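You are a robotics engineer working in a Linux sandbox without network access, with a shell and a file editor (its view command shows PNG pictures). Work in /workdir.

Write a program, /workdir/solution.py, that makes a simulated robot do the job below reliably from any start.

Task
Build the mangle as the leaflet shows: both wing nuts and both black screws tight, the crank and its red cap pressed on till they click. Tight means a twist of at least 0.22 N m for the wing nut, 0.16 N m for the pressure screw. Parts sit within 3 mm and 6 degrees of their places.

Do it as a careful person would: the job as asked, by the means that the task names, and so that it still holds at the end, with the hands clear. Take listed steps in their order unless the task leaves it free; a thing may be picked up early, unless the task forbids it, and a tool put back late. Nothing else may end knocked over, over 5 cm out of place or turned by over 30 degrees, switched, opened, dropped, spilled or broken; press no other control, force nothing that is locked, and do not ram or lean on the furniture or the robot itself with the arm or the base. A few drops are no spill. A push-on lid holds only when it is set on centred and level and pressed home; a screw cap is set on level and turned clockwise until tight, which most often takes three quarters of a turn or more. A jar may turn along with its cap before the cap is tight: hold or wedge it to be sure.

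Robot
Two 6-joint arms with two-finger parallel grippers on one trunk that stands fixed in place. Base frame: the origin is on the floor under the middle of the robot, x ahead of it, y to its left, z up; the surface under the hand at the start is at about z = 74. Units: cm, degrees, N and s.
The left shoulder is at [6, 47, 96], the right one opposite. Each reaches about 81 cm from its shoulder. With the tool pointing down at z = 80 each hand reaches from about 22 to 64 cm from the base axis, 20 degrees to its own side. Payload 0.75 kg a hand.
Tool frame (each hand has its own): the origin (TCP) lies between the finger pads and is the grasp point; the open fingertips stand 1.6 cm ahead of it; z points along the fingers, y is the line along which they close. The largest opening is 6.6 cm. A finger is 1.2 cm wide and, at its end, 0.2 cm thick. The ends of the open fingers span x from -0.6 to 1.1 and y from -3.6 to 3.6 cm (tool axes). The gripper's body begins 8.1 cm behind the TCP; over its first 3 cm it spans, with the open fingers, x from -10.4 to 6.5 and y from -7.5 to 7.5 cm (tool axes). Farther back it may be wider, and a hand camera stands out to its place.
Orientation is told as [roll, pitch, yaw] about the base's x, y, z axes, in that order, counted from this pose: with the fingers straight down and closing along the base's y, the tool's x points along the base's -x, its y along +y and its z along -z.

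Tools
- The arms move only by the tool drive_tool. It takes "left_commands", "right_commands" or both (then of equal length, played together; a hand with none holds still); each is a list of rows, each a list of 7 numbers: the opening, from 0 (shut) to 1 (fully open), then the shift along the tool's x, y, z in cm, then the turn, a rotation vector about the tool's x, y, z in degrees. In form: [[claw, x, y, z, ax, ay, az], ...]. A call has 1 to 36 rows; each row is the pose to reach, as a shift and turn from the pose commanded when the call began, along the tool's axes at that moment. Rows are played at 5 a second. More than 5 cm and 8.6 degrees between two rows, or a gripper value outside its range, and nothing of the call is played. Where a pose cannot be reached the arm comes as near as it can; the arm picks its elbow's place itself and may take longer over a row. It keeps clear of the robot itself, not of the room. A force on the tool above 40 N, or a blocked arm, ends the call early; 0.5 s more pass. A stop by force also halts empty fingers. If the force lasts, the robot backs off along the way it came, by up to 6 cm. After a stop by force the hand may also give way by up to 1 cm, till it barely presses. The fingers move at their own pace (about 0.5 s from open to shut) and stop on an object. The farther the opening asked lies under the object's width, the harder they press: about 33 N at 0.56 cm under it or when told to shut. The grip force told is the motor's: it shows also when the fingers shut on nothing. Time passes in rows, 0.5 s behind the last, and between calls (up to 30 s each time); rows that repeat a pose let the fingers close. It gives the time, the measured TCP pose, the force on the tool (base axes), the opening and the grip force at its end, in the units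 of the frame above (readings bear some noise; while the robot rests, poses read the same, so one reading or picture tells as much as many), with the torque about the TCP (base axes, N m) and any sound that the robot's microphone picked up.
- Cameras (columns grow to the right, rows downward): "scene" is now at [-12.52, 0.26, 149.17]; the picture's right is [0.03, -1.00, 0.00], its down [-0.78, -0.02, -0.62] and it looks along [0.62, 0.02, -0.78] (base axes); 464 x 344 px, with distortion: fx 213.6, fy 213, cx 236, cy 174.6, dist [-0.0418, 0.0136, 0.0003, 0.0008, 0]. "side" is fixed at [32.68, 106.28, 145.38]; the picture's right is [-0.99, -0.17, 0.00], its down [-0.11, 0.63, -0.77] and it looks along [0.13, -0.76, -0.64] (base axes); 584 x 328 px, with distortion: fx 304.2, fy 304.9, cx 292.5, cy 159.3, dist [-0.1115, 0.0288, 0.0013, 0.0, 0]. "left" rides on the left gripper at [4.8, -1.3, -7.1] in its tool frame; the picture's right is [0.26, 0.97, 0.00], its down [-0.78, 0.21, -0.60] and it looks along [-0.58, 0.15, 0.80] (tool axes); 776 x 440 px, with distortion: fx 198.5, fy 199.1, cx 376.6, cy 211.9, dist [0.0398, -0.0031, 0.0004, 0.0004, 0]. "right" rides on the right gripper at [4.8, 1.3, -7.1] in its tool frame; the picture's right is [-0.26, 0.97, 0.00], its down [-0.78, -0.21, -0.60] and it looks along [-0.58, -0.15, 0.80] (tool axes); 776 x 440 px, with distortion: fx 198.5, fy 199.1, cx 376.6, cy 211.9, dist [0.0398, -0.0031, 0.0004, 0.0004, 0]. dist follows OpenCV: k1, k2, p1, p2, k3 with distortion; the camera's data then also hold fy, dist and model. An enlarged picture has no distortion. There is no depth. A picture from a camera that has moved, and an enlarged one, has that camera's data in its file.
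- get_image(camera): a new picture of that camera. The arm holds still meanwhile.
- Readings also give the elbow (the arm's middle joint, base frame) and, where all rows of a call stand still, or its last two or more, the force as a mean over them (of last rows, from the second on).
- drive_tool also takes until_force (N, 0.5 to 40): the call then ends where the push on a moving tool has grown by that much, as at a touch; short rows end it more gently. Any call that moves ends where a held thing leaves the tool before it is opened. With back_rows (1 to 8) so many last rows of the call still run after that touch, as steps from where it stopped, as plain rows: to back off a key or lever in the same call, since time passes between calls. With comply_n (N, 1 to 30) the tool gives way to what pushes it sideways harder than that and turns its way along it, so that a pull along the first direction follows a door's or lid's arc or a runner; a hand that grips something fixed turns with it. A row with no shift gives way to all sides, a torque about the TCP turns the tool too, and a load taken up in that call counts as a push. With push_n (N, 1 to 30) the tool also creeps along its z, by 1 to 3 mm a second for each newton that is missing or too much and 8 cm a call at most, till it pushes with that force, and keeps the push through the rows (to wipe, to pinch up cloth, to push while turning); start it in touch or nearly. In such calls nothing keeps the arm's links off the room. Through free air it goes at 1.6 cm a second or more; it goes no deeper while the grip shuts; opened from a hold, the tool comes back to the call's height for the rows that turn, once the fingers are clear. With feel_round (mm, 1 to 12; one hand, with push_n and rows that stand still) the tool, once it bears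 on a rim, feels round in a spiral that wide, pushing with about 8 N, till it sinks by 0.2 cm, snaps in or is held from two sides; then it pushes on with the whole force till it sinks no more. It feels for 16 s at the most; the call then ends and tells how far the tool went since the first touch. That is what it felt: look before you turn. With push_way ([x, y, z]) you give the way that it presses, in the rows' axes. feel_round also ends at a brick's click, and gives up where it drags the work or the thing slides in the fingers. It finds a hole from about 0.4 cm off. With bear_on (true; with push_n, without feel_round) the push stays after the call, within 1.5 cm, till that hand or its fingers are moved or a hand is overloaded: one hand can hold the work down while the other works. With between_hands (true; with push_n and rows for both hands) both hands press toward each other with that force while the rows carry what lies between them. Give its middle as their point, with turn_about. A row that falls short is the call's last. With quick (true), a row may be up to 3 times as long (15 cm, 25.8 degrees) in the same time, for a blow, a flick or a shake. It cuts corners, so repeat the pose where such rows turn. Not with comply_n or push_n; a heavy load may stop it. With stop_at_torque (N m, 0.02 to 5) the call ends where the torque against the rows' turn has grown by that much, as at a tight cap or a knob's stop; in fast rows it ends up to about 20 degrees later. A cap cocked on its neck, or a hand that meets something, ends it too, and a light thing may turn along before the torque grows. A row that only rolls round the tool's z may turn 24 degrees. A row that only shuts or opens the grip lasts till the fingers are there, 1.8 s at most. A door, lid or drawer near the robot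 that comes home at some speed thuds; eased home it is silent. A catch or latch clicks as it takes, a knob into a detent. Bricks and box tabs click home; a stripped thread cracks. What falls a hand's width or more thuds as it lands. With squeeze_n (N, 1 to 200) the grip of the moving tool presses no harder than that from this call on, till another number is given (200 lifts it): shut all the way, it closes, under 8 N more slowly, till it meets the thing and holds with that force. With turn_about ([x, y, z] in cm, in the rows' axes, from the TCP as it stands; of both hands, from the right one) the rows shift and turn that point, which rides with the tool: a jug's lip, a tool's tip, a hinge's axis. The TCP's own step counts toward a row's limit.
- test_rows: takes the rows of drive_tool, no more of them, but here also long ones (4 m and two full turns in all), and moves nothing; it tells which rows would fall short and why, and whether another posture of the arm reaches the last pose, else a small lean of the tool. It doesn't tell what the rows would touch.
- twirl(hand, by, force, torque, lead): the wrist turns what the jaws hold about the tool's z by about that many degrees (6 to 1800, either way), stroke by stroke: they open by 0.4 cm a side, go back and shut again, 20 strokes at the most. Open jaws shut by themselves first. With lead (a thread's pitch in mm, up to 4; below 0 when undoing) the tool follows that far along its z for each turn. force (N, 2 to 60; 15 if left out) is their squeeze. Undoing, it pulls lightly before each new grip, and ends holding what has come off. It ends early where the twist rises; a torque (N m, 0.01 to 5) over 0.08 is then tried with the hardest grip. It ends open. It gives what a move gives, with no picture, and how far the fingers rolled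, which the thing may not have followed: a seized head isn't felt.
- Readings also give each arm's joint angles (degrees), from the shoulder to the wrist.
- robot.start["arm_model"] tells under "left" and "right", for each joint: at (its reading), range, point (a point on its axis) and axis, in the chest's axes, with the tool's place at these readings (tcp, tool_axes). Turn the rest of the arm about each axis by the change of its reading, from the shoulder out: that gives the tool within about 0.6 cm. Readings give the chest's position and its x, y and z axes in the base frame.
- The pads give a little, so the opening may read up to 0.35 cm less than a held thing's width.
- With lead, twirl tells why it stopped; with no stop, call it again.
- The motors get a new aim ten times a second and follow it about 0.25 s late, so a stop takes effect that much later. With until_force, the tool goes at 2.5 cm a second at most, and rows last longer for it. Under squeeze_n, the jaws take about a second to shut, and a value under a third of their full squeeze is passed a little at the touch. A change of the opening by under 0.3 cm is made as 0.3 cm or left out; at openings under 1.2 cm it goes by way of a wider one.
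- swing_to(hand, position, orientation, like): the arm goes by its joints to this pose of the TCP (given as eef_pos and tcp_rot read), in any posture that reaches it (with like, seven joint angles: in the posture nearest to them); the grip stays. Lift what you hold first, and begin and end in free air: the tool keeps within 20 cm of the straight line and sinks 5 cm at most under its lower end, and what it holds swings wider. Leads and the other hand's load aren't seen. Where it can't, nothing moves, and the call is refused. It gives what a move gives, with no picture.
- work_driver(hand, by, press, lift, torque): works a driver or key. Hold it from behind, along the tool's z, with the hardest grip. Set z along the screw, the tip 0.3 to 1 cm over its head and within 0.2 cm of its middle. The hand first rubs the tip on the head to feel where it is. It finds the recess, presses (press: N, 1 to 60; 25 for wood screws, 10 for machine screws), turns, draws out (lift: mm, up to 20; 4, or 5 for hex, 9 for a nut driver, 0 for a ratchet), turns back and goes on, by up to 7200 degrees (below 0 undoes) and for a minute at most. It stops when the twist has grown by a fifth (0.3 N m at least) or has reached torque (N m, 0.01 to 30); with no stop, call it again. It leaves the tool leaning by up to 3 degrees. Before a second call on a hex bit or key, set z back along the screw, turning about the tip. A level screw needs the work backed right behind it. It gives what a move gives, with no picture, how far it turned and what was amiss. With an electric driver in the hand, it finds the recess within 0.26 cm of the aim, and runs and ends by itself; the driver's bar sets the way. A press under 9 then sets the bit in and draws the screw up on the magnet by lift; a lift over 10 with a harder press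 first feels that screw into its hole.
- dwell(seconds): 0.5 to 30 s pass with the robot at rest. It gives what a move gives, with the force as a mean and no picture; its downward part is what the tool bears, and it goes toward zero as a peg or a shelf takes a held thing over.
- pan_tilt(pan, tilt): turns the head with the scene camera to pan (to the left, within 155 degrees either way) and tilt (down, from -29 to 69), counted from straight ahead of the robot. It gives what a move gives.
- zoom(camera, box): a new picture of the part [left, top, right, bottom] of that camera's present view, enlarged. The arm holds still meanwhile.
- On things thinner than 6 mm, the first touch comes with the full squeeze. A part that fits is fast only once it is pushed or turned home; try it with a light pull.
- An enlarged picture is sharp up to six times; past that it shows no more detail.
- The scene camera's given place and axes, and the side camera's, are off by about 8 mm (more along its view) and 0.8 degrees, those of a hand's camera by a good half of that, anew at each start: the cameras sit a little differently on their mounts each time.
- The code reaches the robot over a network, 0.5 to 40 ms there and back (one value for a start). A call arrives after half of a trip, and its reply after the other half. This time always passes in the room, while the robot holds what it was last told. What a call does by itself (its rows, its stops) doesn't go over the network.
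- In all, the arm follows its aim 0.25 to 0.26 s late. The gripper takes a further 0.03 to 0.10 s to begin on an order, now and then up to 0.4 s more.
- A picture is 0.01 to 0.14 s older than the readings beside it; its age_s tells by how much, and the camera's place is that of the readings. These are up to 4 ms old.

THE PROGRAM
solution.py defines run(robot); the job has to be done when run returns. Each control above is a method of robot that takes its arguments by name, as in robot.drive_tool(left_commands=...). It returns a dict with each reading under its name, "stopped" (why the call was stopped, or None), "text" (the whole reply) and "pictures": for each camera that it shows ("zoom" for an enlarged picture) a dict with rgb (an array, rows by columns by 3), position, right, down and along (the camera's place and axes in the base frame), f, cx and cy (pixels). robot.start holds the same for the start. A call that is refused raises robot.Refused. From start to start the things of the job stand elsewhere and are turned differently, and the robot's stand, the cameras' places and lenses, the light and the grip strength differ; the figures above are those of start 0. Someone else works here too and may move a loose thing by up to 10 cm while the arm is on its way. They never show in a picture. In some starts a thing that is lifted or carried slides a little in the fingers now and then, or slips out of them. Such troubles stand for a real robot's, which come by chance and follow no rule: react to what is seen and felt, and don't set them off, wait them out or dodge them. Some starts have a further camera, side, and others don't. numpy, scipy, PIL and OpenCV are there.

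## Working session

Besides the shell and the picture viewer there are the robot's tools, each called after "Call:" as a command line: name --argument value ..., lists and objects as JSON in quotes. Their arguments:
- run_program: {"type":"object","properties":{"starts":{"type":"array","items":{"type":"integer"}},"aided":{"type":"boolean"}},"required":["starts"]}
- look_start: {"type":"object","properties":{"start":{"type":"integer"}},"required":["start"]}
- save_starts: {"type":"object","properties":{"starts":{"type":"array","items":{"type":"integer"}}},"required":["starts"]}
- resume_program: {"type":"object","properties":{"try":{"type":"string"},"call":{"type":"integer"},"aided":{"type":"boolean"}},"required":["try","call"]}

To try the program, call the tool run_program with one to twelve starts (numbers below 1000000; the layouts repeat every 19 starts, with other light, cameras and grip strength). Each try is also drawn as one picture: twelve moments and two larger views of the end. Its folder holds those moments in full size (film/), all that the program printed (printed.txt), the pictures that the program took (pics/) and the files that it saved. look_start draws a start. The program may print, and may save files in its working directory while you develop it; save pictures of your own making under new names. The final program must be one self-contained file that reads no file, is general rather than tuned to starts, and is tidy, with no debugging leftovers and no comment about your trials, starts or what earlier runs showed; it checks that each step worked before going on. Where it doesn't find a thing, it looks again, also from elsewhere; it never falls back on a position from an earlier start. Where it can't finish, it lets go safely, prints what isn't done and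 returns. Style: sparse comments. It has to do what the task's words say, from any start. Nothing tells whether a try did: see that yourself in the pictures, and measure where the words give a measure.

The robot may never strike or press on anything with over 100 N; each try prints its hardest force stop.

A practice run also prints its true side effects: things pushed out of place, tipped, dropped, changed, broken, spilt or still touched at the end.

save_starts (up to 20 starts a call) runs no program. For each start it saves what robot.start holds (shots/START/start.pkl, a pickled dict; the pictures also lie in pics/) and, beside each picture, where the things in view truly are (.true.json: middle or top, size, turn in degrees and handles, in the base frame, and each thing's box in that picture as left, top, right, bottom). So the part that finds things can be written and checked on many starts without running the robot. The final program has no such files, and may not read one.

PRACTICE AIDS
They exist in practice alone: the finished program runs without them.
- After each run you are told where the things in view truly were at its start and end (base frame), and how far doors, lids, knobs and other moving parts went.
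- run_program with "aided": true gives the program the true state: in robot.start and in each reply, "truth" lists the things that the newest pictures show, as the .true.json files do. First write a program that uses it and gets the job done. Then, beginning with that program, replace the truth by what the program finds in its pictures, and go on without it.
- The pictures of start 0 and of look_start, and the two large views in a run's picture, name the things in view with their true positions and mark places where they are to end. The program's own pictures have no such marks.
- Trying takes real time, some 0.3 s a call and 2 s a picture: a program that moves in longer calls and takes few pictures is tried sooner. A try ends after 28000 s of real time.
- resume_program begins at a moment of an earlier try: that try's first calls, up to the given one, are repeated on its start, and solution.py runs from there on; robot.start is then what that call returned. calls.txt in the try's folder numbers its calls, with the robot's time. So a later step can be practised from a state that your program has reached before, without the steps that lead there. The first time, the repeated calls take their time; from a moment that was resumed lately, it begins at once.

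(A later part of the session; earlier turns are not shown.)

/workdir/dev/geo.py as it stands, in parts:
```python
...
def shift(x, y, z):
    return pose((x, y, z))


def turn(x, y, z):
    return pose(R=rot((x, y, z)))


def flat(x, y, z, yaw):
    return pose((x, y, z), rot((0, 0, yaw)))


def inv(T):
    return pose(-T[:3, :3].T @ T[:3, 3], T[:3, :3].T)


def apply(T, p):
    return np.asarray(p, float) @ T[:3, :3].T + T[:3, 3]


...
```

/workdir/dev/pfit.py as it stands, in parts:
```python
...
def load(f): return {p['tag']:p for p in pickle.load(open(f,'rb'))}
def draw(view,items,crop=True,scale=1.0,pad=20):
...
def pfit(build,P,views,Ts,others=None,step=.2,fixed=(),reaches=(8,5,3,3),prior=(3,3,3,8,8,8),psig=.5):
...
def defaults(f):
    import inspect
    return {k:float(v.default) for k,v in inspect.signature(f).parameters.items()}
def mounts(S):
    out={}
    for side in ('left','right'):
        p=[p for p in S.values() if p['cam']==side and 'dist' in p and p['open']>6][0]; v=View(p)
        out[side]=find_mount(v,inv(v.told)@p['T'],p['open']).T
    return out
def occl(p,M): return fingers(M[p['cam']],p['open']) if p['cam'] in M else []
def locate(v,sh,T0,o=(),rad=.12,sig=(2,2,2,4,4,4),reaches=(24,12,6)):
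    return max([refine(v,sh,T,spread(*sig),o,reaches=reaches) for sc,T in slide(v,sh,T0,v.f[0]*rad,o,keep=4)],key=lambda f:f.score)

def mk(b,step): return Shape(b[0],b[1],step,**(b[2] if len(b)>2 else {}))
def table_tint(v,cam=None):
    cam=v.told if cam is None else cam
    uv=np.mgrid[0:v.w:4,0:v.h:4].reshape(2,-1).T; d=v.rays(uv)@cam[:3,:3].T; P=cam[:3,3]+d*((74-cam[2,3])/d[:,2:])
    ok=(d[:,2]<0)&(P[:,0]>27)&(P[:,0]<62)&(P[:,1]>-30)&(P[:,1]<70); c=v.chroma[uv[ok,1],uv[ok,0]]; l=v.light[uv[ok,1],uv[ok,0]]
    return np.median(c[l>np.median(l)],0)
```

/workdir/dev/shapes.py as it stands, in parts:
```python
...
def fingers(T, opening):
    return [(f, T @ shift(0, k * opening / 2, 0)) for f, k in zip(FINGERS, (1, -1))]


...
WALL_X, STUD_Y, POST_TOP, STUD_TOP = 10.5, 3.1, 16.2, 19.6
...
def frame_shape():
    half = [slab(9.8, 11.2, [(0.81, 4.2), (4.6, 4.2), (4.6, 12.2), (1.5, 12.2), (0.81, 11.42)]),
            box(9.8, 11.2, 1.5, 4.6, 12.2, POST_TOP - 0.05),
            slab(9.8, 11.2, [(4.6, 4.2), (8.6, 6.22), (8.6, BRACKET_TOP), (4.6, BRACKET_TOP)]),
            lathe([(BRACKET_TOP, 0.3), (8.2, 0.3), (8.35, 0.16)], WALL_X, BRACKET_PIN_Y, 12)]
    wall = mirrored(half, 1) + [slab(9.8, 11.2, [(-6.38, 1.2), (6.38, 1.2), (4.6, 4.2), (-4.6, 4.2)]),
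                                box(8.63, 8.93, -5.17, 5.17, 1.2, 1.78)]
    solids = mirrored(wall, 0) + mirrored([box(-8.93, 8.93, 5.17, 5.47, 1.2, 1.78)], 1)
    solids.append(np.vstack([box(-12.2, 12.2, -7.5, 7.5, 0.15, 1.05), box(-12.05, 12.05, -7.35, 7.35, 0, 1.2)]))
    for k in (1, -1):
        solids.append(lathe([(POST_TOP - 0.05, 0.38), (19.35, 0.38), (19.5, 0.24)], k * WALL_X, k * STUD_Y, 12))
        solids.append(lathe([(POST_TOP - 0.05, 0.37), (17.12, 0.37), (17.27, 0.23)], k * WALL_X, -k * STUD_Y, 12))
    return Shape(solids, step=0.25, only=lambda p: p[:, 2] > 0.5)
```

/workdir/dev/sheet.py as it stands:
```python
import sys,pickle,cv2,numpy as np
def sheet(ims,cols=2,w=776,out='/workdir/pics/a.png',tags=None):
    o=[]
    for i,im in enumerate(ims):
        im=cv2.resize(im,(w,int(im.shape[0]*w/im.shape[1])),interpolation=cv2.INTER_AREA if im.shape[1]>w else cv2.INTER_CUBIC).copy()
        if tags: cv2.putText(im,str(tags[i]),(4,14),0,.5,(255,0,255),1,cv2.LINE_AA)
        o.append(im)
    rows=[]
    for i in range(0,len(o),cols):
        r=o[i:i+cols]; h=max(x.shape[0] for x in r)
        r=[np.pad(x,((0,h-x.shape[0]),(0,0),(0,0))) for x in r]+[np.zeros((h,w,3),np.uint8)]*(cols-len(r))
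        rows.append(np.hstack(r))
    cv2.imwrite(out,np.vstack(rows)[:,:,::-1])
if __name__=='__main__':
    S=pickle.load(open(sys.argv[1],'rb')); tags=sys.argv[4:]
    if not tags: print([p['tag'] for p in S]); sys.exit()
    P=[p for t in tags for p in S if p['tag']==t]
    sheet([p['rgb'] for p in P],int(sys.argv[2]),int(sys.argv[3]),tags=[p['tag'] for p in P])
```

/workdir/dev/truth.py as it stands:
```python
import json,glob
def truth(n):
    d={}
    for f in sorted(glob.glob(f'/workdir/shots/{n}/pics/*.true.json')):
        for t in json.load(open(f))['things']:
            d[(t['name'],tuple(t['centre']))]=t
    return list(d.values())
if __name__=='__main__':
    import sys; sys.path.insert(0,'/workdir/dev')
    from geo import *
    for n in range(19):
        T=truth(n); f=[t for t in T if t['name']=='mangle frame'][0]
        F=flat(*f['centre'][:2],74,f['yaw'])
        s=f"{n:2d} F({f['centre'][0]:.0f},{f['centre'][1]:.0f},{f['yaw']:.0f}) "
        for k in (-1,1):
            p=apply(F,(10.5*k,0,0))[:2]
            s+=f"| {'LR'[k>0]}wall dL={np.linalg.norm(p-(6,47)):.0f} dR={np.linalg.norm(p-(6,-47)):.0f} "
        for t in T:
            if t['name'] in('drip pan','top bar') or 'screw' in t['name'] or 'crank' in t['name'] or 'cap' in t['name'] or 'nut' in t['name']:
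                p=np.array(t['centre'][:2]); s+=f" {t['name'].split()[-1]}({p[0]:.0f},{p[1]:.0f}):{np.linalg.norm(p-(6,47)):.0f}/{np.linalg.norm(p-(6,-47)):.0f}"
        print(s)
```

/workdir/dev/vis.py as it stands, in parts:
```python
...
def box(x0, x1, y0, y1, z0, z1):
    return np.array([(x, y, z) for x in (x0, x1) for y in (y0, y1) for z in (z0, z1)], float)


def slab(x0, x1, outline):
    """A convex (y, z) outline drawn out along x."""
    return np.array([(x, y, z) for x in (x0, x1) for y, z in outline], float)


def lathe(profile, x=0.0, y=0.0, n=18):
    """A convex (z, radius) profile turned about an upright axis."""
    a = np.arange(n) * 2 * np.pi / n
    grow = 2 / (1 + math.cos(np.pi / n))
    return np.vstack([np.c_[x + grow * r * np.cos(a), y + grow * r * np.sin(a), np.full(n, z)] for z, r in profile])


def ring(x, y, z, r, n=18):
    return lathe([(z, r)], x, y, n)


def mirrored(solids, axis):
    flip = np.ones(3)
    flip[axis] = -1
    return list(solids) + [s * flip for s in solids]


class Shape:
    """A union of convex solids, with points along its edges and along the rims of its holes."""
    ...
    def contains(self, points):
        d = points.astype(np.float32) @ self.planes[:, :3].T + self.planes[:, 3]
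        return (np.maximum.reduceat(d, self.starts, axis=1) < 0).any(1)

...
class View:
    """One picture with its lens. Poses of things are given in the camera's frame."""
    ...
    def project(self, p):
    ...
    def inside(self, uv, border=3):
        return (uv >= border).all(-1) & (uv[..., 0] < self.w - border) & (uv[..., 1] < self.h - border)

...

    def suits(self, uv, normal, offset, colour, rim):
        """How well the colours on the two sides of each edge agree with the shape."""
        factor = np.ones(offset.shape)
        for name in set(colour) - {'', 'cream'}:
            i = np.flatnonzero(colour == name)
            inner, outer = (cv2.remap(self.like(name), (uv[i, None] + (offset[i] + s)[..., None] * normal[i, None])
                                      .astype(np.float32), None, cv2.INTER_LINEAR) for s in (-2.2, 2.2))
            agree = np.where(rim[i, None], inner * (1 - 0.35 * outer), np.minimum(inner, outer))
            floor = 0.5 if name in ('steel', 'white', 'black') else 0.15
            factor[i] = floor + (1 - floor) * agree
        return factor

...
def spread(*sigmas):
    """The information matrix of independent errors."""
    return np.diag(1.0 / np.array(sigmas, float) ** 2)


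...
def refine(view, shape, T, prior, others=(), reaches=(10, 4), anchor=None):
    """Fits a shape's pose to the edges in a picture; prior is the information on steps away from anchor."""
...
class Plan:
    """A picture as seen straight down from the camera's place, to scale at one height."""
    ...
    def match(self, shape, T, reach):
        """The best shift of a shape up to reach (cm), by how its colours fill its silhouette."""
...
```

Call:
run_program --starts '[2]'

```text
start 2: the program ran to its end; ended at 64 s after 70 calls; force stops 0; side effects: none; picture: runs/015_start2/film.png
truly, at the start (base frame, cm): mangle frame middle [54.2, 19.7, 83.8], turned -95.0 degrees; drip pan middle [58.3, -17.4, 75.0], turned -108.0 degrees; drive roller middle [51.4, 39.5, 76.8], turned -87.0 degrees; pressure roller middle [49.5, 47.0, 76.8], turned -87.0 degrees; top bar middle [34.8, 21.9, 75.3], turned -94.0 degrees; brass bearing middle [33.0, 2.3, 75.1], turned -70.0 degrees; sliding bearing middle [40.5, 4.4, 75.7], turned -73.0 degrees; coil spring middle [46.2, -8.6, 75.4], turned -117.0 degrees; spring button middle [35.5, -10.3, 74.7], turned -107.0 degrees; feed board middle [50.1, 56.7, 74.5], turned 3.0 degrees; brass bearing middle [33.7, -4.3, 75.1], turned -116.0 degrees; sliding bearing middle [40.4, -3.9, 75.7], turned -87.0 degrees; coil spring middle [29.9, -16.8, 75.4], turned -74.0 degrees; spring button middle [30.9, -11.5, 74.7], turned -112.0 degrees; feed board middle [54.0, 67.3, 74.5], turned -12.0 degrees; wing nut middle [48.6, 2.3, 75.0], turned -22.0 degrees
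truly, at the end (base frame, cm): mangle frame middle [54.2, 19.7, 83.8], turned -95.0 degrees; drip pan middle [58.3, -17.4, 75.0], turned -108.0 degrees; drive roller middle [51.4, 39.5, 76.8], turned -87.0 degrees; pressure roller middle [49.5, 47.0, 76.8], turned -87.0 degrees; top bar middle [34.8, 21.9, 75.3], turned -94.0 degrees; brass bearing middle [33.0, 2.3, 75.1], turned -70.0 degrees; sliding bearing middle [40.5, 4.4, 75.7], turned -73.0 degrees; coil spring middle [46.2, -8.6, 75.4], turned -117.0 degrees; spring button middle [35.5, -10.3, 74.7], turned -107.0 degrees; feed board middle [50.1, 56.7, 74.5], turned 3.0 degrees; brass bearing middle [33.7, -4.3, 75.1], turned -116.0 degrees; sliding bearing middle [40.4, -3.9, 75.7], turned -87.0 degrees; coil spring middle [29.9, -16.8, 75.4], turned -74.0 degrees; spring button middle [30.9, -11.5, 74.7], turned -112.0 degrees; feed board middle [54.0, 67.3, 74.5], turned -12.0 degrees; wing nut middle [48.6, 2.3, 75.0], turned -22.0 degrees
0.1 1 [-0.29  0.25  1.09 -0.14 -0.14 -0.22] [0.05 0.06 0.08 0.06 0.06 0.04] tau [-0.02  0.12  0.84 -0.05  0.56 -0.03] [0.1  0.21 0.17 0.05 0.1  0.02]
0.3 1 [-0.25  0.22  1.15 -0.13 -0.27 -0.36] [0.04 0.1  0.14 0.06 0.14 0.06] tau [-0.08  0.14  0.85 -0.09  0.55 -0.03] [0.17 0.16 0.12 0.08 0.08 0.02]
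0.3 4 [-0.28  0.3   1.07 -0.14 -0.22 -0.42] [0.04 0.09 0.17 0.05 0.11 0.03] tau [-0.06  0.24  0.8  -0.08  0.46 -0.03] [0.21 0.21 0.19 0.09 0.09 0.02]
1 1 [-0.24  0.31  1.08 -0.24 -0.24 -0.42] [0.07 0.15 0.22 0.1  0.19 0.07] tau [-0.14  0.12  0.88 -0.14  0.61 -0.04] [0.27 0.25 0.22 0.13 0.12 0.02]
1 4 [-0.32  0.25  1.14 -0.14 -0.28 -0.25] [0.1  0.15 0.26 0.14 0.21 0.17] tau [-0.11  0.19  0.91 -0.13  0.58 -0.03] [0.26 0.27 0.16 0.12 0.09 0.02]
2.5 2 [-0.24  0.26  1.13 -0.21 -0.24 -0.35] [0.06 0.21 0.31 0.06 0.24 0.19] tau [ 0.05  0.28  0.94 -0.08  0.6  -0.03] [0.22 0.19 0.18 0.1  0.14 0.02]
```

```bash
cd /workdir
python dev/sheet.py runs/013_start7/shots.pkl 2 776; python dev/sheet.py runs/013_start7/shots.pkl 2 776 l1 l2 l3 r0 r1 t0
```

```text
['full', 't0', 't1', 't2', 'r0', 'r0z', 'r1', 'r1z', 'l0', 'l0z', 'l1', 'l1z', 'l2', 'l2z', 'l3', 'l3z']
```

View /workdir/pics/a.png

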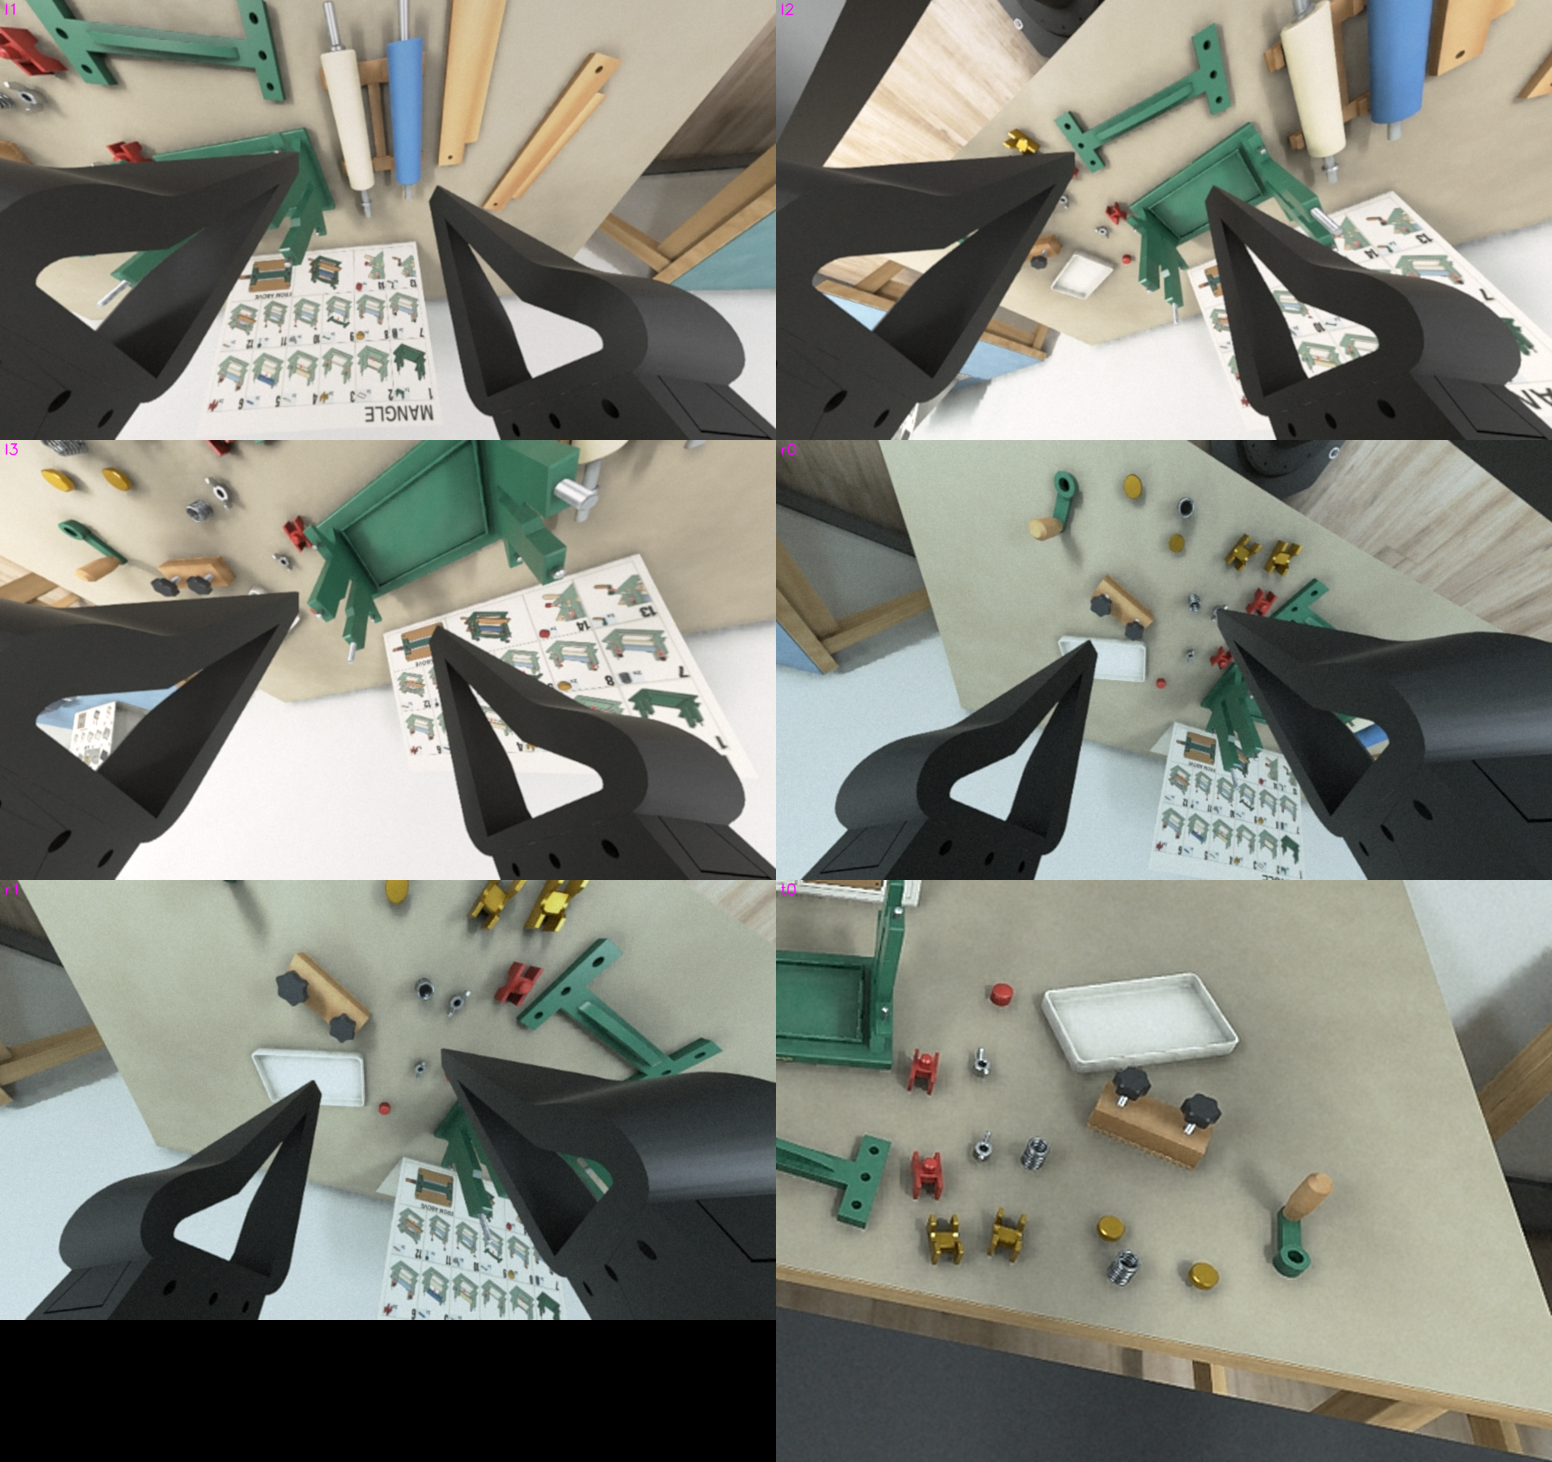

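```bash
cd /workdir/dev; python - <<'E'
import re
s=open('vis.py').read()
s=s.replace("agree = np.where(rim[i, None], inner * (1 - 0.35 * outer), np.minimum(inner, outer))","agree = np.where(rim[i, None], inner * (1 - apart * outer), np.minimum(inner, outer))")
s=s.replace("def suits(self, uv, normal, offset, colour, rim):","def suits(self, uv, normal, offset, colour, rim, apart=0.6):")
open('vis.py','w').write(s)
s=open('shapes.py').read()
s=s.replace("only=lambda p: p[:, 2] > 0.5)","only=lambda p: p[:, 2] > 0.5, colours=['green'] * (len(solids) - 4) + ['steel'] * 4)")
open('shapes.py','w').write(s)
E
cat > t14.py <<'E'
# camera poses of the saved views, corrected on the frame
from pfit import *
from truth import truth
FR=frame_shape(); out={}
for n in (0,1,5,7,9,11,12,15,17):
    S=load(f'/workdir/runs/013_start{n}/shots.pkl'); M=mounts(S); f=[t for t in truth(n) if t['name']=='mangle frame'][0]; F=flat(*f['centre'][:2],74,f['yaw'])
    tint={c:table_tint(View(S[k])) for c,k in (('scene','full'),('left','l1'),('right','r0'))}; line=''
    for t in ('t1','l0','l1','l2','l3','r0','r1'):
        if t not in S: continue
        p=S[t]; v=View(p,tint[p['cam']]); o=occl(p,M); pl=Plan(v,v.told,F[:3,3],25,82,3,o)
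        sc,W=max((pl.match(FR,F@turn(0,0,a),6) for a in (-5,0,5)),key=lambda m:m[0])
        fit=max([locate(v,FR,inv(v.told)@W,o,.06,sig=(2,2,2,4,4,4),reaches=(16,8,4)),locate(v,FR,inv(v.told)@F,o,.1,sig=(2,2,2,4,4,4),reaches=(24,12,6,4))],key=lambda f:f.score)
        line+=f' {t}:{fit.score:.2f}'
        if fit.score>.3:
            C=F@inv(fit.T); E=C@inv(v.told)
            for k in (('t0','t1','t2') if t=='t1' else (t,t+'z')): out[n,k]=(S[k],E@View(S[k]).told,tint[p['cam']],M.get(p['cam']),inv(v.told)@View(S[k]).told)
    print(n,line)
pickle.dump(out,open('views13.pkl','wb'))
E
time python t14.py; python - <<'E'
import sys; sys.path.insert(0,'/workdir/dev')
from truth import truth
for t in truth(7): print({k:v for k,v in t.items() if k!='box'})
E
```

```text
0  t1:0.51 l0:0.59 l1:0.41 l2:0.51 l3:0.50 r0:0.49 r1:0.48
1  t1:0.51 l0:0.60 l1:0.44 l2:0.41 l3:0.43 r0:0.40 r1:0.43
5  t1:0.55 l0:0.40 l1:0.43 l2:0.47 l3:0.50 r0:0.46 r1:0.48
7  t1:0.54 l0:0.48 l1:0.41 l2:0.43 l3:0.50 r0:0.42 r1:0.45
9  t1:0.51 l0:0.10 l1:0.46 l2:0.50 l3:0.48 r0:0.46 r1:0.47
11  t1:0.53 l0:0.00 l1:0.42 l2:0.43 l3:0.44 r0:0.41 r1:0.40
12  t1:0.48 l0:0.46 l1:0.43 l2:0.48 l3:0.50 r0:0.41 r1:0.46
15  t1:0.53 l0:0.06 l1:0.42 l2:0.44 l3:0.44 r0:0.42 r1:0.46
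17  t1:0.50 l0:0.01 l1:0.45 l2:0.45 l3:0.45 r0:0.45 r1:0.43
{'name': 'mangle frame', 'centre': [55.6, 11.3, 83.8], 'size': [24.4, 17.2, 19.6], 'yaw': -84.0, 'tilt': 0, 'foot_top_z': [74.0, 93.6]}
{'name': 'drip pan', 'centre': [60.5, -25.6, 75.0], 'size': [17.0, 10.0, 2.0], 'yaw': -69.0, 'tilt': 0, 'foot_top_z': [74.0, 76.0]}
{'name': 'drive roller', 'centre': [49.0, 30.0, 76.8], 'size': [4.0, 4.0, 27.7], 'yaw': -87.0, 'tilt': 90, 'foot_top_z': [74.6, 78.9]}
{'name': 'pressure roller', 'centre': [47.2, 37.5, 76.8], 'size': [4.0, 4.0, 24.8], 'yaw': -87.0, 'tilt': 90, 'foot_top_z': [74.6, 78.9]}
{'name': 'top bar', 'centre': [37.2, 9.9, 75.3], 'size': [23.6, 9.2, 2.6], 'yaw': -98.0, 'tilt': 0, 'foot_top_z': [74.0, 76.6]}
{'name': 'brass bearing', 'centre': [30.8, -8.0, 75.1], 'size': [2.4, 3.8, 2.2], 'yaw': -77.0, 'tilt': 0, 'foot_top_z': [74.0, 76.2]}
{'name': 'sliding bearing', 'centre': [37.1, -5.9, 75.7], 'size': [2.4, 3.8, 3.4], 'yaw': -81.0, 'tilt': 0, 'foot_top_z': [74.0, 77.4]}
{'name': 'coil spring', 'centre': [41.3, -15.5, 75.4], 'size': [2.0, 1.9, 2.8], 'yaw': -124.0, 'tilt': 0, 'foot_top_z': [74.0, 76.8]}
{'name': 'spring button', 'centre': [35.0, -22.1, 74.7], 'size': [2.2, 2.2, 1.5], 'yaw': -85.0, 'tilt': 0, 'foot_top_z': [74.0, 75.5]}
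{'name': 'feed board', 'centre': [42.8, 45.6, 74.5], 'size': [23.6, 5.8, 1.0], 'yaw': 2.0, 'tilt': 0, 'foot_top_z': [74.0, 75.0]}
{'name': 'brass bearing', 'centre': [32.4, -13.3, 75.1], 'size': [2.4, 3.8, 2.2], 'yaw': -98.0, 'tilt': 0, 'foot_top_z': [74.0, 76.2]}
{'name': 'sliding bearing', 'centre': [49.2, -4.6, 75.7], 'size': [2.4, 3.8, 3.4], 'yaw': -92.0, 'tilt': 0, 'foot_top_z': [74.0, 77.4]}
{'name': 'coil spring', 'centre': [31.1, -23.0, 75.4], 'size': [2.0, 1.9, 2.8], 'yaw': -106.0, 'tilt': 0, 'foot_top_z': [74.0, 76.8]}
{'name': 'spring button', 'centre': [31.9, -29.7, 74.7], 'size': [2.2, 2.2, 1.5], 'yaw': -78.0, 'tilt': 0, 'foot_top_z': [74.0, 75.5]}
{'name': 'feed board', 'centre': [54.0, 59.1, 74.5], 'size': [23.6, 5.8, 1.0], 'yaw': -18.0, 'tilt': 0, 'foot_top_z': [74.0, 75.0]}
{'name': 'wing nut', 'centre': [41.2, -10.9, 75.0], 'size': [3.4, 1.6, 2.0], 'yaw': -10.0, 'tilt': 0, 'foot_top_z': [74.0, 76.0]}
real	0m27.395s
user	0m30.257s
sys	0m1.007s
```

```bash
cd /workdir/dev; cat > t15.py <<'E'
from pfit import *
from truth import truth
VW=pickle.load(open('views13.pkl','rb')); CACHE={}
def getview(key):
    if key not in CACHE:
        p,C,tint,M,sub=VW[key]; CACHE[key]=(View(p,tint),C,[] if M is None else fingers(inv(sub)@M,p['open']))
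    return CACHE[key]
def dims(build,poses,fixed=(),step=.12,best=10,minpx=0,reaches=(6,4,3,3),P0={},yaws=(0,),scale=5,show=5,sig=(2,2,.08,.4,.4,5),reach=2):
    P={**defaults(build),**P0}; sh=mk(build(**P),step); C_=[]
    for key in VW:
        v,C,o=getview(key)
        for T in poses(key[0]):
            p=apply(inv(C)@T,sh.vertices); uv=v.project(p)
            if (p[:,2]<2).any() or v.inside(uv).mean()<.7: continue
            px=v.f[0]/np.linalg.norm(p.mean(0))
            if px<minpx: continue
            pl=Plan(v,C,T[:3,3],np.ptp(sh.vertices,axis=0).max()/2+5,T[2,3]+sh.middle[2],scale,o)
            sc,W=max((pl.match(sh,T@turn(0,0,a),reach) for a in yaws),key=lambda m:m[0])
            f=max([refine(v,sh,inv(C)@X,spread(*sig),o,reaches=(8,4)) for X in (W,T)],key=lambda f:f.score)
            C_.append((f.score*min(px,22)**.5,v,f.T,o,key,sc,f.score))
    C_=sorted(C_,key=lambda c:-c[0])[:best]; print(build.__name__,' '.join(f'{c[4][0]}{c[4][1]}:{c[5]:.2f}/{c[6]:.2f}' for c in C_))
    V,Ts,O=[[c[k] for c in C_] for k in (1,2,3)]
    P,Ts,sh=pfit(build,P,V,Ts,O,step,fixed,reaches,prior=sig)
    return [draw(v,[(sh,T,o)],'sq',2) for v,T,o in list(zip(V,Ts,O))[:show]]
def tr(name,z=74,dyaw=0,off=(0,0,0)):
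    return lambda n:[flat(*t['centre'][:2],z,t['yaw']+dyaw)@shift(*off) for t in truth(n) if t['name']==name]
def rrect(x,y,r,z):
    return np.array([(sx*(x-r)+r*math.cos(a),sy*(y-r)+r*math.sin(a),z) for k,(sx,sy) in enumerate(((1,1),(-1,1),(-1,-1),(1,-1))) for a in (k+np.arange(4)/3)*np.pi/2])
def pan_b(x=8.5,y=5,h=2,r=.9,t=.25,d=0.2):
    return [np.vstack([rrect(x-d,y-d,r,0),rrect(x,y,r,h)])],[rrect(x-t,y-t,r-t,h+.001)],dict(colours='white')
def lying(prof,n=24): return lathe(prof,n=n)[:,[2,0,1]]
def blue_b(r=2,l=9,c=.15,s=.6,e=12.4,ce=.12):
    return [lying([(-l,r-c),(c-l,r),(l-c,r),(l,r-c)]),lying([(-e,s-ce),(ce-e,s),(e-ce,s),(e,s-ce)],16)],[],dict(colours=['blue','steel'])
def cream_b(r=2,l=9,c=.15,s=.6,e=12.4,e2=15.3,c0=12.0,c1=12.5,cr=.9,ce=.15):
    return [lying([(-l,r-c),(c-l,r),(l-c,r),(l,r-c)]),lying([(-e,s),(e2-ce,s),(e2,s-ce)],16),lying([(c0,cr),(c1,cr)],16)],[],dict(colours=['cream','steel','steel'])
def board_b(x=11.8,y0=1.8,y1=2.0,y2=4.0,xt=8.5,h=1,r=.4,hx=10.5,ht=.9):
    return [box(-x,x,-y0,y1,0,h),np.vstack([box(-xt,xt,y1,y2,0,h)[[0,1,4,5]],box(-xt,xt,y1,y2,0,ht)[[2,3,6,7]]])],[ring(k*hx,0,h+.001,r,12) for k in(1,-1)],dict(colours='wood')
def bar_b(x=11.8,xi=9.2,y=4.6,h=1.2,w=1.4,rw=.45,rz=2.6,rx=7.5,r=.47,rm=.45,sy=3.1,z1=2.3,z2=1.6,hx=10.5):
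    rib=np.array([(a*k,b,c) for k in(1,-1) for b in(rw,-rw) for a,c in((rx,h),(rx*.85,z2),(rx*.5,z1),(rx*.12,rz))])
    return mirrored([box(xi,x,-y,y,0,h)],0)+[box(-xi,xi,-w,w,0,h),rib],[ring(k*hx,j*sy,h+.001,r if j else rm,12) for k in(1,-1) for j in(-1,0,1)],dict(colours='green')
if __name__=='__main__':
    A=dims(pan_b,tr('drip pan'),step=.25,show=4)
    A+=dims(blue_b,tr('pressure roller',76.8,90),step=.2,show=4)
    A+=dims(cream_b,tr('drive roller',76.8,90,(-1.45,0,0)),step=.15,show=4)
    A+=dims(board_b,tr('feed board',74,0,(0,-1.1,0)),step=.2,show=4)
    A+=dims(bar_b,tr('top bar'),step=.2,show=4)
    sheet(A,4,390)
E
time python t15.py
```

```text
pan_b 7r1z:0.80/0.60 0r1z:0.55/0.58 11r0z:0.91/0.60 11r1:0.85/0.72 5l3z:0.31/0.67 9r1z:0.81/0.54 17r1z:0.89/0.55 7r0z:0.66/0.58 15r0z:0.85/0.54 17r0z:0.50/0.57
x=8.46, y=4.92, h=1.97, r=0.42, t=-0.00, d=0.08  firm [0.69 0.7  0.7  0.75 0.74 0.7  0.68 0.67 0.62 0.61]
blue_b 9l1z:0.65/0.70 7l1z:0.65/0.68 12l1z:0.63/0.67 1l1z:0.61/0.67 17l1z:0.63/0.66 5l0z:0.42/0.68 5l1z:0.67/0.64 11l1z:0.66/0.62 15l1z:0.66/0.61 15l2z:0.42/0.64
r=1.99, l=8.51, c=0.01, s=0.60, e=12.34, ce=0.01  firm [0.68 0.69 0.68 0.67 0.66 0.61 0.65 0.65 0.61 0.59]
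cream_b 11l1z:0.56/0.86 15l1z:0.53/0.80 17l1z:0.64/0.69 7l1z:0.64/0.68 7l2z:0.49/0.72 5l0z:0.34/0.72 5l2z:0.39/0.73 5l1z:0.70/0.64 12l1z:0.78/0.63 17l2z:0.47/0.66
r=2.00, l=8.60, c=-0.00, s=0.49, e=12.29, e2=15.49?, c0=12.20?, c1=12.86?, cr=0.51, ce=0.00  firm [0.71 0.65 0.7  0.66 0.67 0.66 0.66 0.69 0.69 0.58]
board_b 5l0z:0.93/0.90 1l0z:0.85/0.87 5l1z:0.89/0.79 9l1z:0.71/0.82 0l1z:0.77/0.80 11l1z:0.61/0.81 12l0z:0.96/0.72 9l1z:0.92/0.69 5l1z:0.92/0.73 17l1z:0.81/0.67
x=11.85, y0=1.82, y1=2.00, y2=3.99, xt=8.53, h=0.93, r=0.35, hx=10.55, ht=0.68  firm [0.76 0.75 0.77 0.76 0.77 0.77 0.65 0.7  0.73 0.74]
bar_b 0r0z:0.11/0.92 15r0z:0.31/0.86 12r0z:0.11/0.85 17r0z:0.32/0.82 9r1z:0.26/0.69 1r0z:0.12/0.72 1t1:0.86/0.75 11t1:0.85/0.73 15t1:0.84/0.73 0l2z:0.79/0.54
x=11.79, xi=9.22, y=4.59, h=1.11, w=1.28, rw=0.51, rz=2.51, rx=10.46?, r=0.43, rm=0.43, sy=3.10, z1=2.30?, z2=2.17?, hx=10.49  firm [0.75 0.67 0.77 0.7  0.59 0.68 0.66 0.66 0.67 0.57]
real	0m16.907s
user	0m16.019s
sys	0m1.958s
```

View /workdir/pics/a.png

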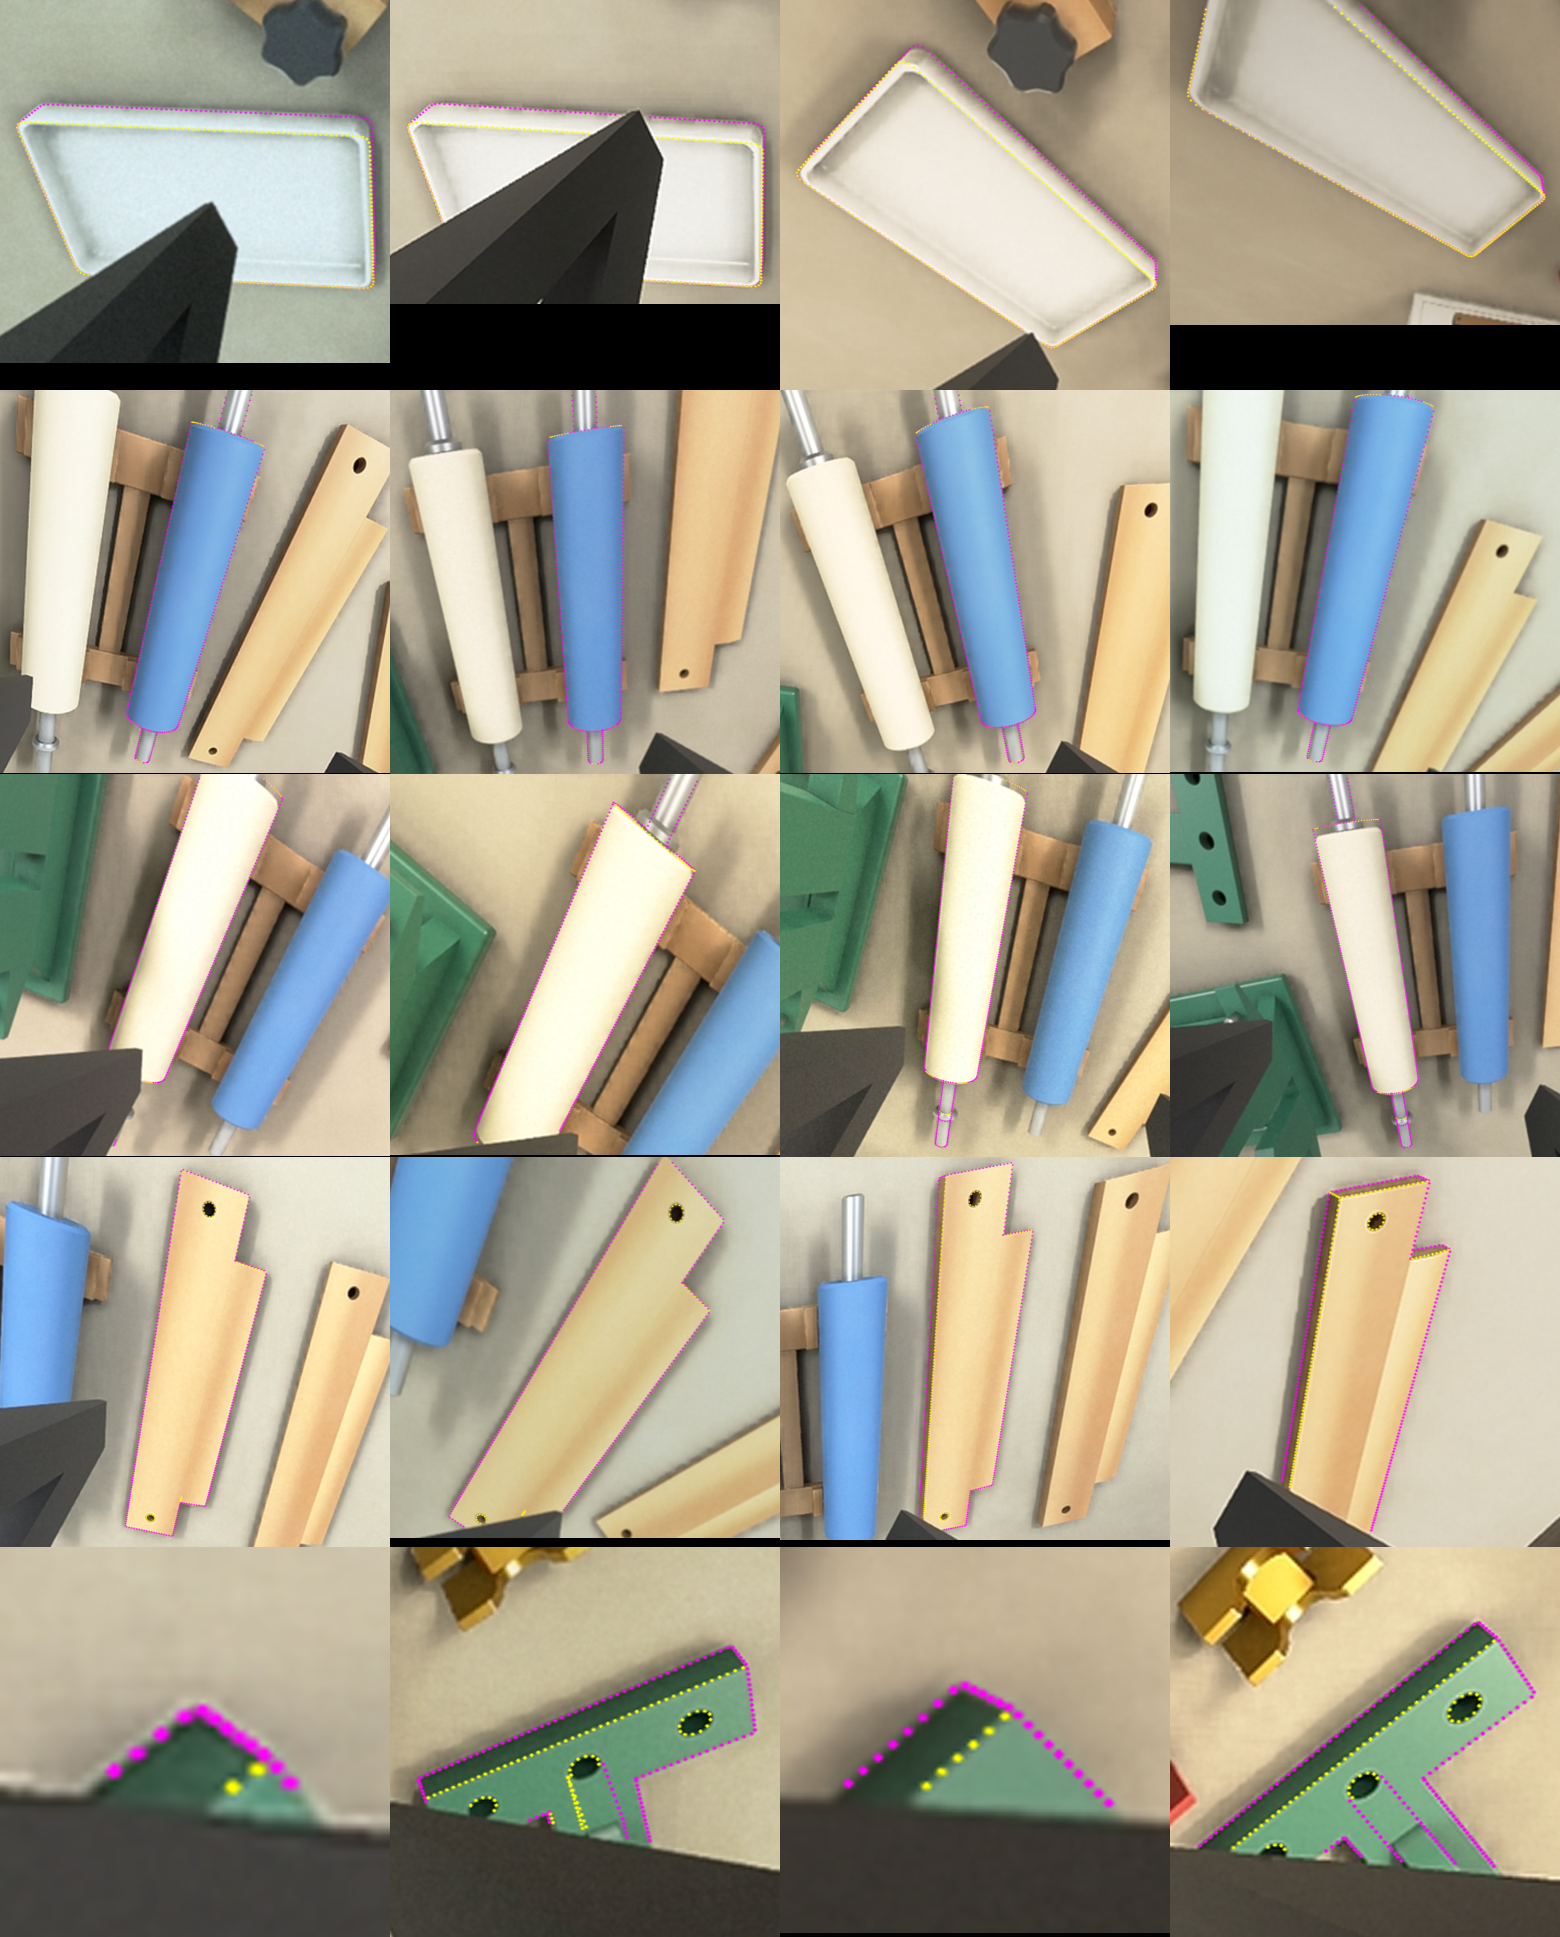

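```bash
cd /workdir/dev; python - <<'E'
s=open('shapes.py').read()
s+='''

def cheeks():
    """A bearing: two notched flanges and the web between them."""
    r, zc = 0.66, 1.82
    arc = [(r * math.cos(a), zc - r * math.sin(a)) for a in np.radians([0, 30, 60, 90])]
    half = [slab(0.79, 1.18, [(0.98, 2.2), (1.9, 2.2), (1.9, 0), (r, 0), (r, 1.86)])]
    half += [slab(0.79, 1.18, [a, b, (b[0], 0), (a[0], 0)]) for a, b in zip(arc, arc[1:])]
    return mirrored(mirrored(half, 1), 0) + [box(-0.79, 0.79, -0.745, 0.745, 0.01, 1.08)]


def lying(profile, n=24):
    return lathe(profile, n=n)[:, [2, 0, 1]]


def roller_shape(colour, end):
    body = lying([(-8.5, 1.9), (-8.4, 2.0), (8.4, 2.0), (8.5, 1.9)])
    steel = [lying([(-12.4, 0.6), (end, 0.6)], 16)]
    if end > 13:
        steel += [lying([(a, 0.9), (b, 0.9)], 16) for a, b in ((-9.2, -8.5), (8.5, 9.2), (11.9, 12.4))]
    return Shape([body] + steel, step=0.15, colours=[colour] + ['steel'] * len(steel))


def pan_shape():
    def rim(x, y, r, z):
        return np.array([(sx * (x - r) + r * math.cos(a), sy * (y - r) + r * math.sin(a), z)
                         for k, (sx, sy) in enumerate(((1, 1), (-1, 1), (-1, -1), (1, -1)))
                         for a in (k + np.arange(4) / 3) * np.pi / 2])
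    return Shape([np.vstack([rim(8.45, 4.95, 0.45, 0), rim(8.48, 4.98, 0.45, 1.98)])], step=0.2, colours='white')


def bar_shape():
    rib = np.array([(k * x, y, z) for k in (1, -1) for y in (0.5, -0.5)
                    for x, z in ((8.4, 1.2), (8.4, 1.65), (5.5, 2.2), (2.5, 2.52), (0.1, 2.6))])
    holes = [ring(k * WALL_X, j * STUD_Y, 1.201, 0.45, 12) for k in (1, -1) for j in (-1, 0, 1)]
    return Shape(mirrored([box(9.2, 11.8, -4.6, 4.6, 0, 1.2)], 0) + [box(-9.2, 9.2, -1.3, 1.3, 0, 1.2), rib],
                 holes, step=0.15, colours='green')


def board_shape():
    return Shape([box(-11.8, 11.8, -1.8, 2.0, 0, 1.0), box(-8.5, 8.5, 2.0, 4.0, 0, 1.0)],
                 [ring(k * WALL_X, 0, 1.001, 0.37, 12) for k in (1, -1)], step=0.15, colours='wood')


def nut_shape():
    wing = np.array([(x, y, z) for y in (-0.17, 0.17)
                     for x, z in ((0.7, 0.23), (1.61, 0.79), (1.7, 1.95), (1.22, 1.95), (0.61, 1.17))])
    return Shape([lathe([(0, 0.81), (1.17, 0.81)])] + mirrored([wing], 0), [ring(0, 0, 1.171, 0.44)],
                 step=0.08, colours='steel')


KNOB_Z, KNOB_TOP = 4.5, 5.8


def screw_shape():
    lobe = np.array([(k * (x - d), j * y, z) for z, d in ((KNOB_Z, 0), (KNOB_TOP - 0.12, 0), (KNOB_TOP, 0.12))
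                     for x, y in ((1.6, 0.12), (1.47, 0.36), (1.18, 0.68)) for k in (1, -1) for j in (1, -1)])
    return Shape([apply(turn(0, 0, 60 * k), lobe) for k in range(3)] + [lathe([(0, 0.38), (KNOB_Z, 0.38)], n=12)],
                 step=0.1, colours=['black'] * 3 + ['steel'])


def crank_shape():
    grip = lathe([(0.85, 0.62), (2.5, 1.0), (5.8, 1.0), (6.2, 0.6)], 4.5, 0, 24)
    return Shape([lathe([(0, 1.15), (1.5, 1.15)], n=24), box(0, 5.2, -0.76, 0.76, 0, 0.85), grip],
                 [ring(0, 0, 1.501, 0.61)], step=0.1, colours=['green', 'green', 'wood'])


class Kind:
    """A sort of thing: its shape, the colour to look for, the turn after which it repeats, its height at rest."""

    def __init__(self, shape, colour, period, count=1, rest=0.0):
        self.shape, self.colour, self.period, self.count, self.rest = shape, colour, period, count, rest
        self.low, self.high = shape.vertices.min(0), shape.vertices.max(0)
        self.size = np.linalg.norm((self.high - self.low)[:2]) / 2
        grid = np.stack(np.meshgrid(*[np.linspace(a + 0.05, b - 0.05, math.ceil((b - a) / 1.1) + 1)
                                      for a, b in zip(self.low, self.high)]), -1).reshape(-1, 3)
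        points = np.vstack([shape.vertices, shape.points, grid[shape.contains(grid)]])
        self.cloud = points[np.unique(np.round(points / 0.6), axis=0, return_index=True)[1]]


SCREW_X, SCREW_REST = 3.1, 1.0
KINDS = {
    'frame': Kind(frame_shape(), 'green', 180),
    'top bar': Kind(bar_shape(), 'green', 180),
    'blue roller': Kind(roller_shape('blue', 12.4), 'blue', 180, rest=2.8),
    'drive roller': Kind(roller_shape('cream', 15.3), 'cream', 360, rest=2.8),
    'rack': Kind(Shape(mirrored([box(4.6, 6.4, -6.3, 6.3, 0, 1.8)], 0) + [box(-4.6, 4.6, -0.6, 0.6, 0, 0.7)],
                       colours='wood'), 'wood', 180),
    'board': Kind(board_shape(), 'wood', 360, 2),
    'pan': Kind(pan_shape(), 'white', 180),
    'block': Kind(Shape([box(-5, 5, -1.9, 1.9, 0, 3)], step=0.15, colours='wood'), 'wood', 180),
    'screw': Kind(screw_shape(), 'black', 60, 2, SCREW_REST),
    'crank': Kind(crank_shape(), 'green', 360),
    'red bearing': Kind(Shape([s * (1, 1, -1) + (0, 0, 2.2) for s in cheeks()]
                              + [lathe([(2.19, 0.6), (3.2, 0.6), (3.4, 0.4)])], step=0.1, colours='red'), 'red', 180, 2),
    'cap': Kind(Shape([lathe([(0, 1.05), (1.0, 1.05), (1.25, 0.98), (1.4, 0.8)], n=24)], step=0.08, colours='red',
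                      creases=False), 'red', 0),
    'brass bearing': Kind(Shape(cheeks(), step=0.1, colours='brass'), 'brass', 180, 2),
    'button': Kind(Shape([lathe([(0.72, 1.1), (1.4, 1.1), (1.5, 1.0)], n=24), lathe([(0, 0.42), (0.2, 0.62), (0.72, 0.62)])],
                         step=0.08, colours='brass', creases=False), 'brass', 0, 2),
    'spring': Kind(Shape([lathe([(0, 0.85), (0.12, 0.97), (2.7, 0.97), (2.82, 0.85)], n=24)], step=0.08, colours='steel',
                         creases=False), 'steel', 0, 2),
    'wing nut': Kind(nut_shape(), 'steel', 180, 2),
}
'''
open('shapes.py','w').write(s)
E
time python -c "
from shapes import *
print({k:(len(v.cloud),len(v.shape.points),round(v.size,1)) for k,v in KINDS.items()})
import pickle
for p in pickle.load(open('../runs/013_start7/shots.pkl','rb'))[:4]: print(p['tag'],p['f'],p['rgb'].shape,p['position'],p['along'])
"; ls ../runs/013_start7; python sheet.py ../runs/013_start9/shots.pkl 2 700 full t0 t1 t2
```

```text
{'frame': (2144, 4342, np.float64(14.9)), 'top bar': (605, 1820, np.float64(12.7)), 'blue roller': (912, 3920, np.float64(12.6)), 'drive roller': (975, 4416, np.float64(14.0)), 'rack': (381, 846, np.float64(9.0)), 'board': (402, 860, np.float64(12.2)), 'pan': (645, 684, np.float64(9.8)), 'block': (260, 448, np.float64(5.3)), 'screw': (96, 1224, np.float64(2.2)), 'crank': (217, 2290, np.float64(3.5)), 'red bearing': (130, 1048, np.float64(2.2)), 'cap': (55, 720, np.float64(1.5)), 'brass bearing': (100, 724, np.float64(2.2)), 'button': (45, 774, np.float64(1.6)), 'spring': (60, 1152, np.float64(1.4)), 'wing nut': (38, 628, np.float64(1.9))}
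full 245.0 (344, 464, 3) [-12.74   1.7  149.11] [ 0.601   0.1281 -0.7889]
t0 565.5 (348, 464, 3) [-12.74   1.7  149.11] [ 0.601   0.1281 -0.7889]
t1 615.7 (348, 464, 3) [-12.74   1.7  149.11] [ 0.601   0.1281 -0.7889]
t2 569.8 (348, 464, 3) [-12.74   1.7  149.11] [ 0.601   0.1281 -0.7889]
calls.txt
film
film.png
pics
printed.txt
shots.pkl
solution.py
start.pkl
real	0m0.622s
user	0m0.989s
sys	0m0.088s
```

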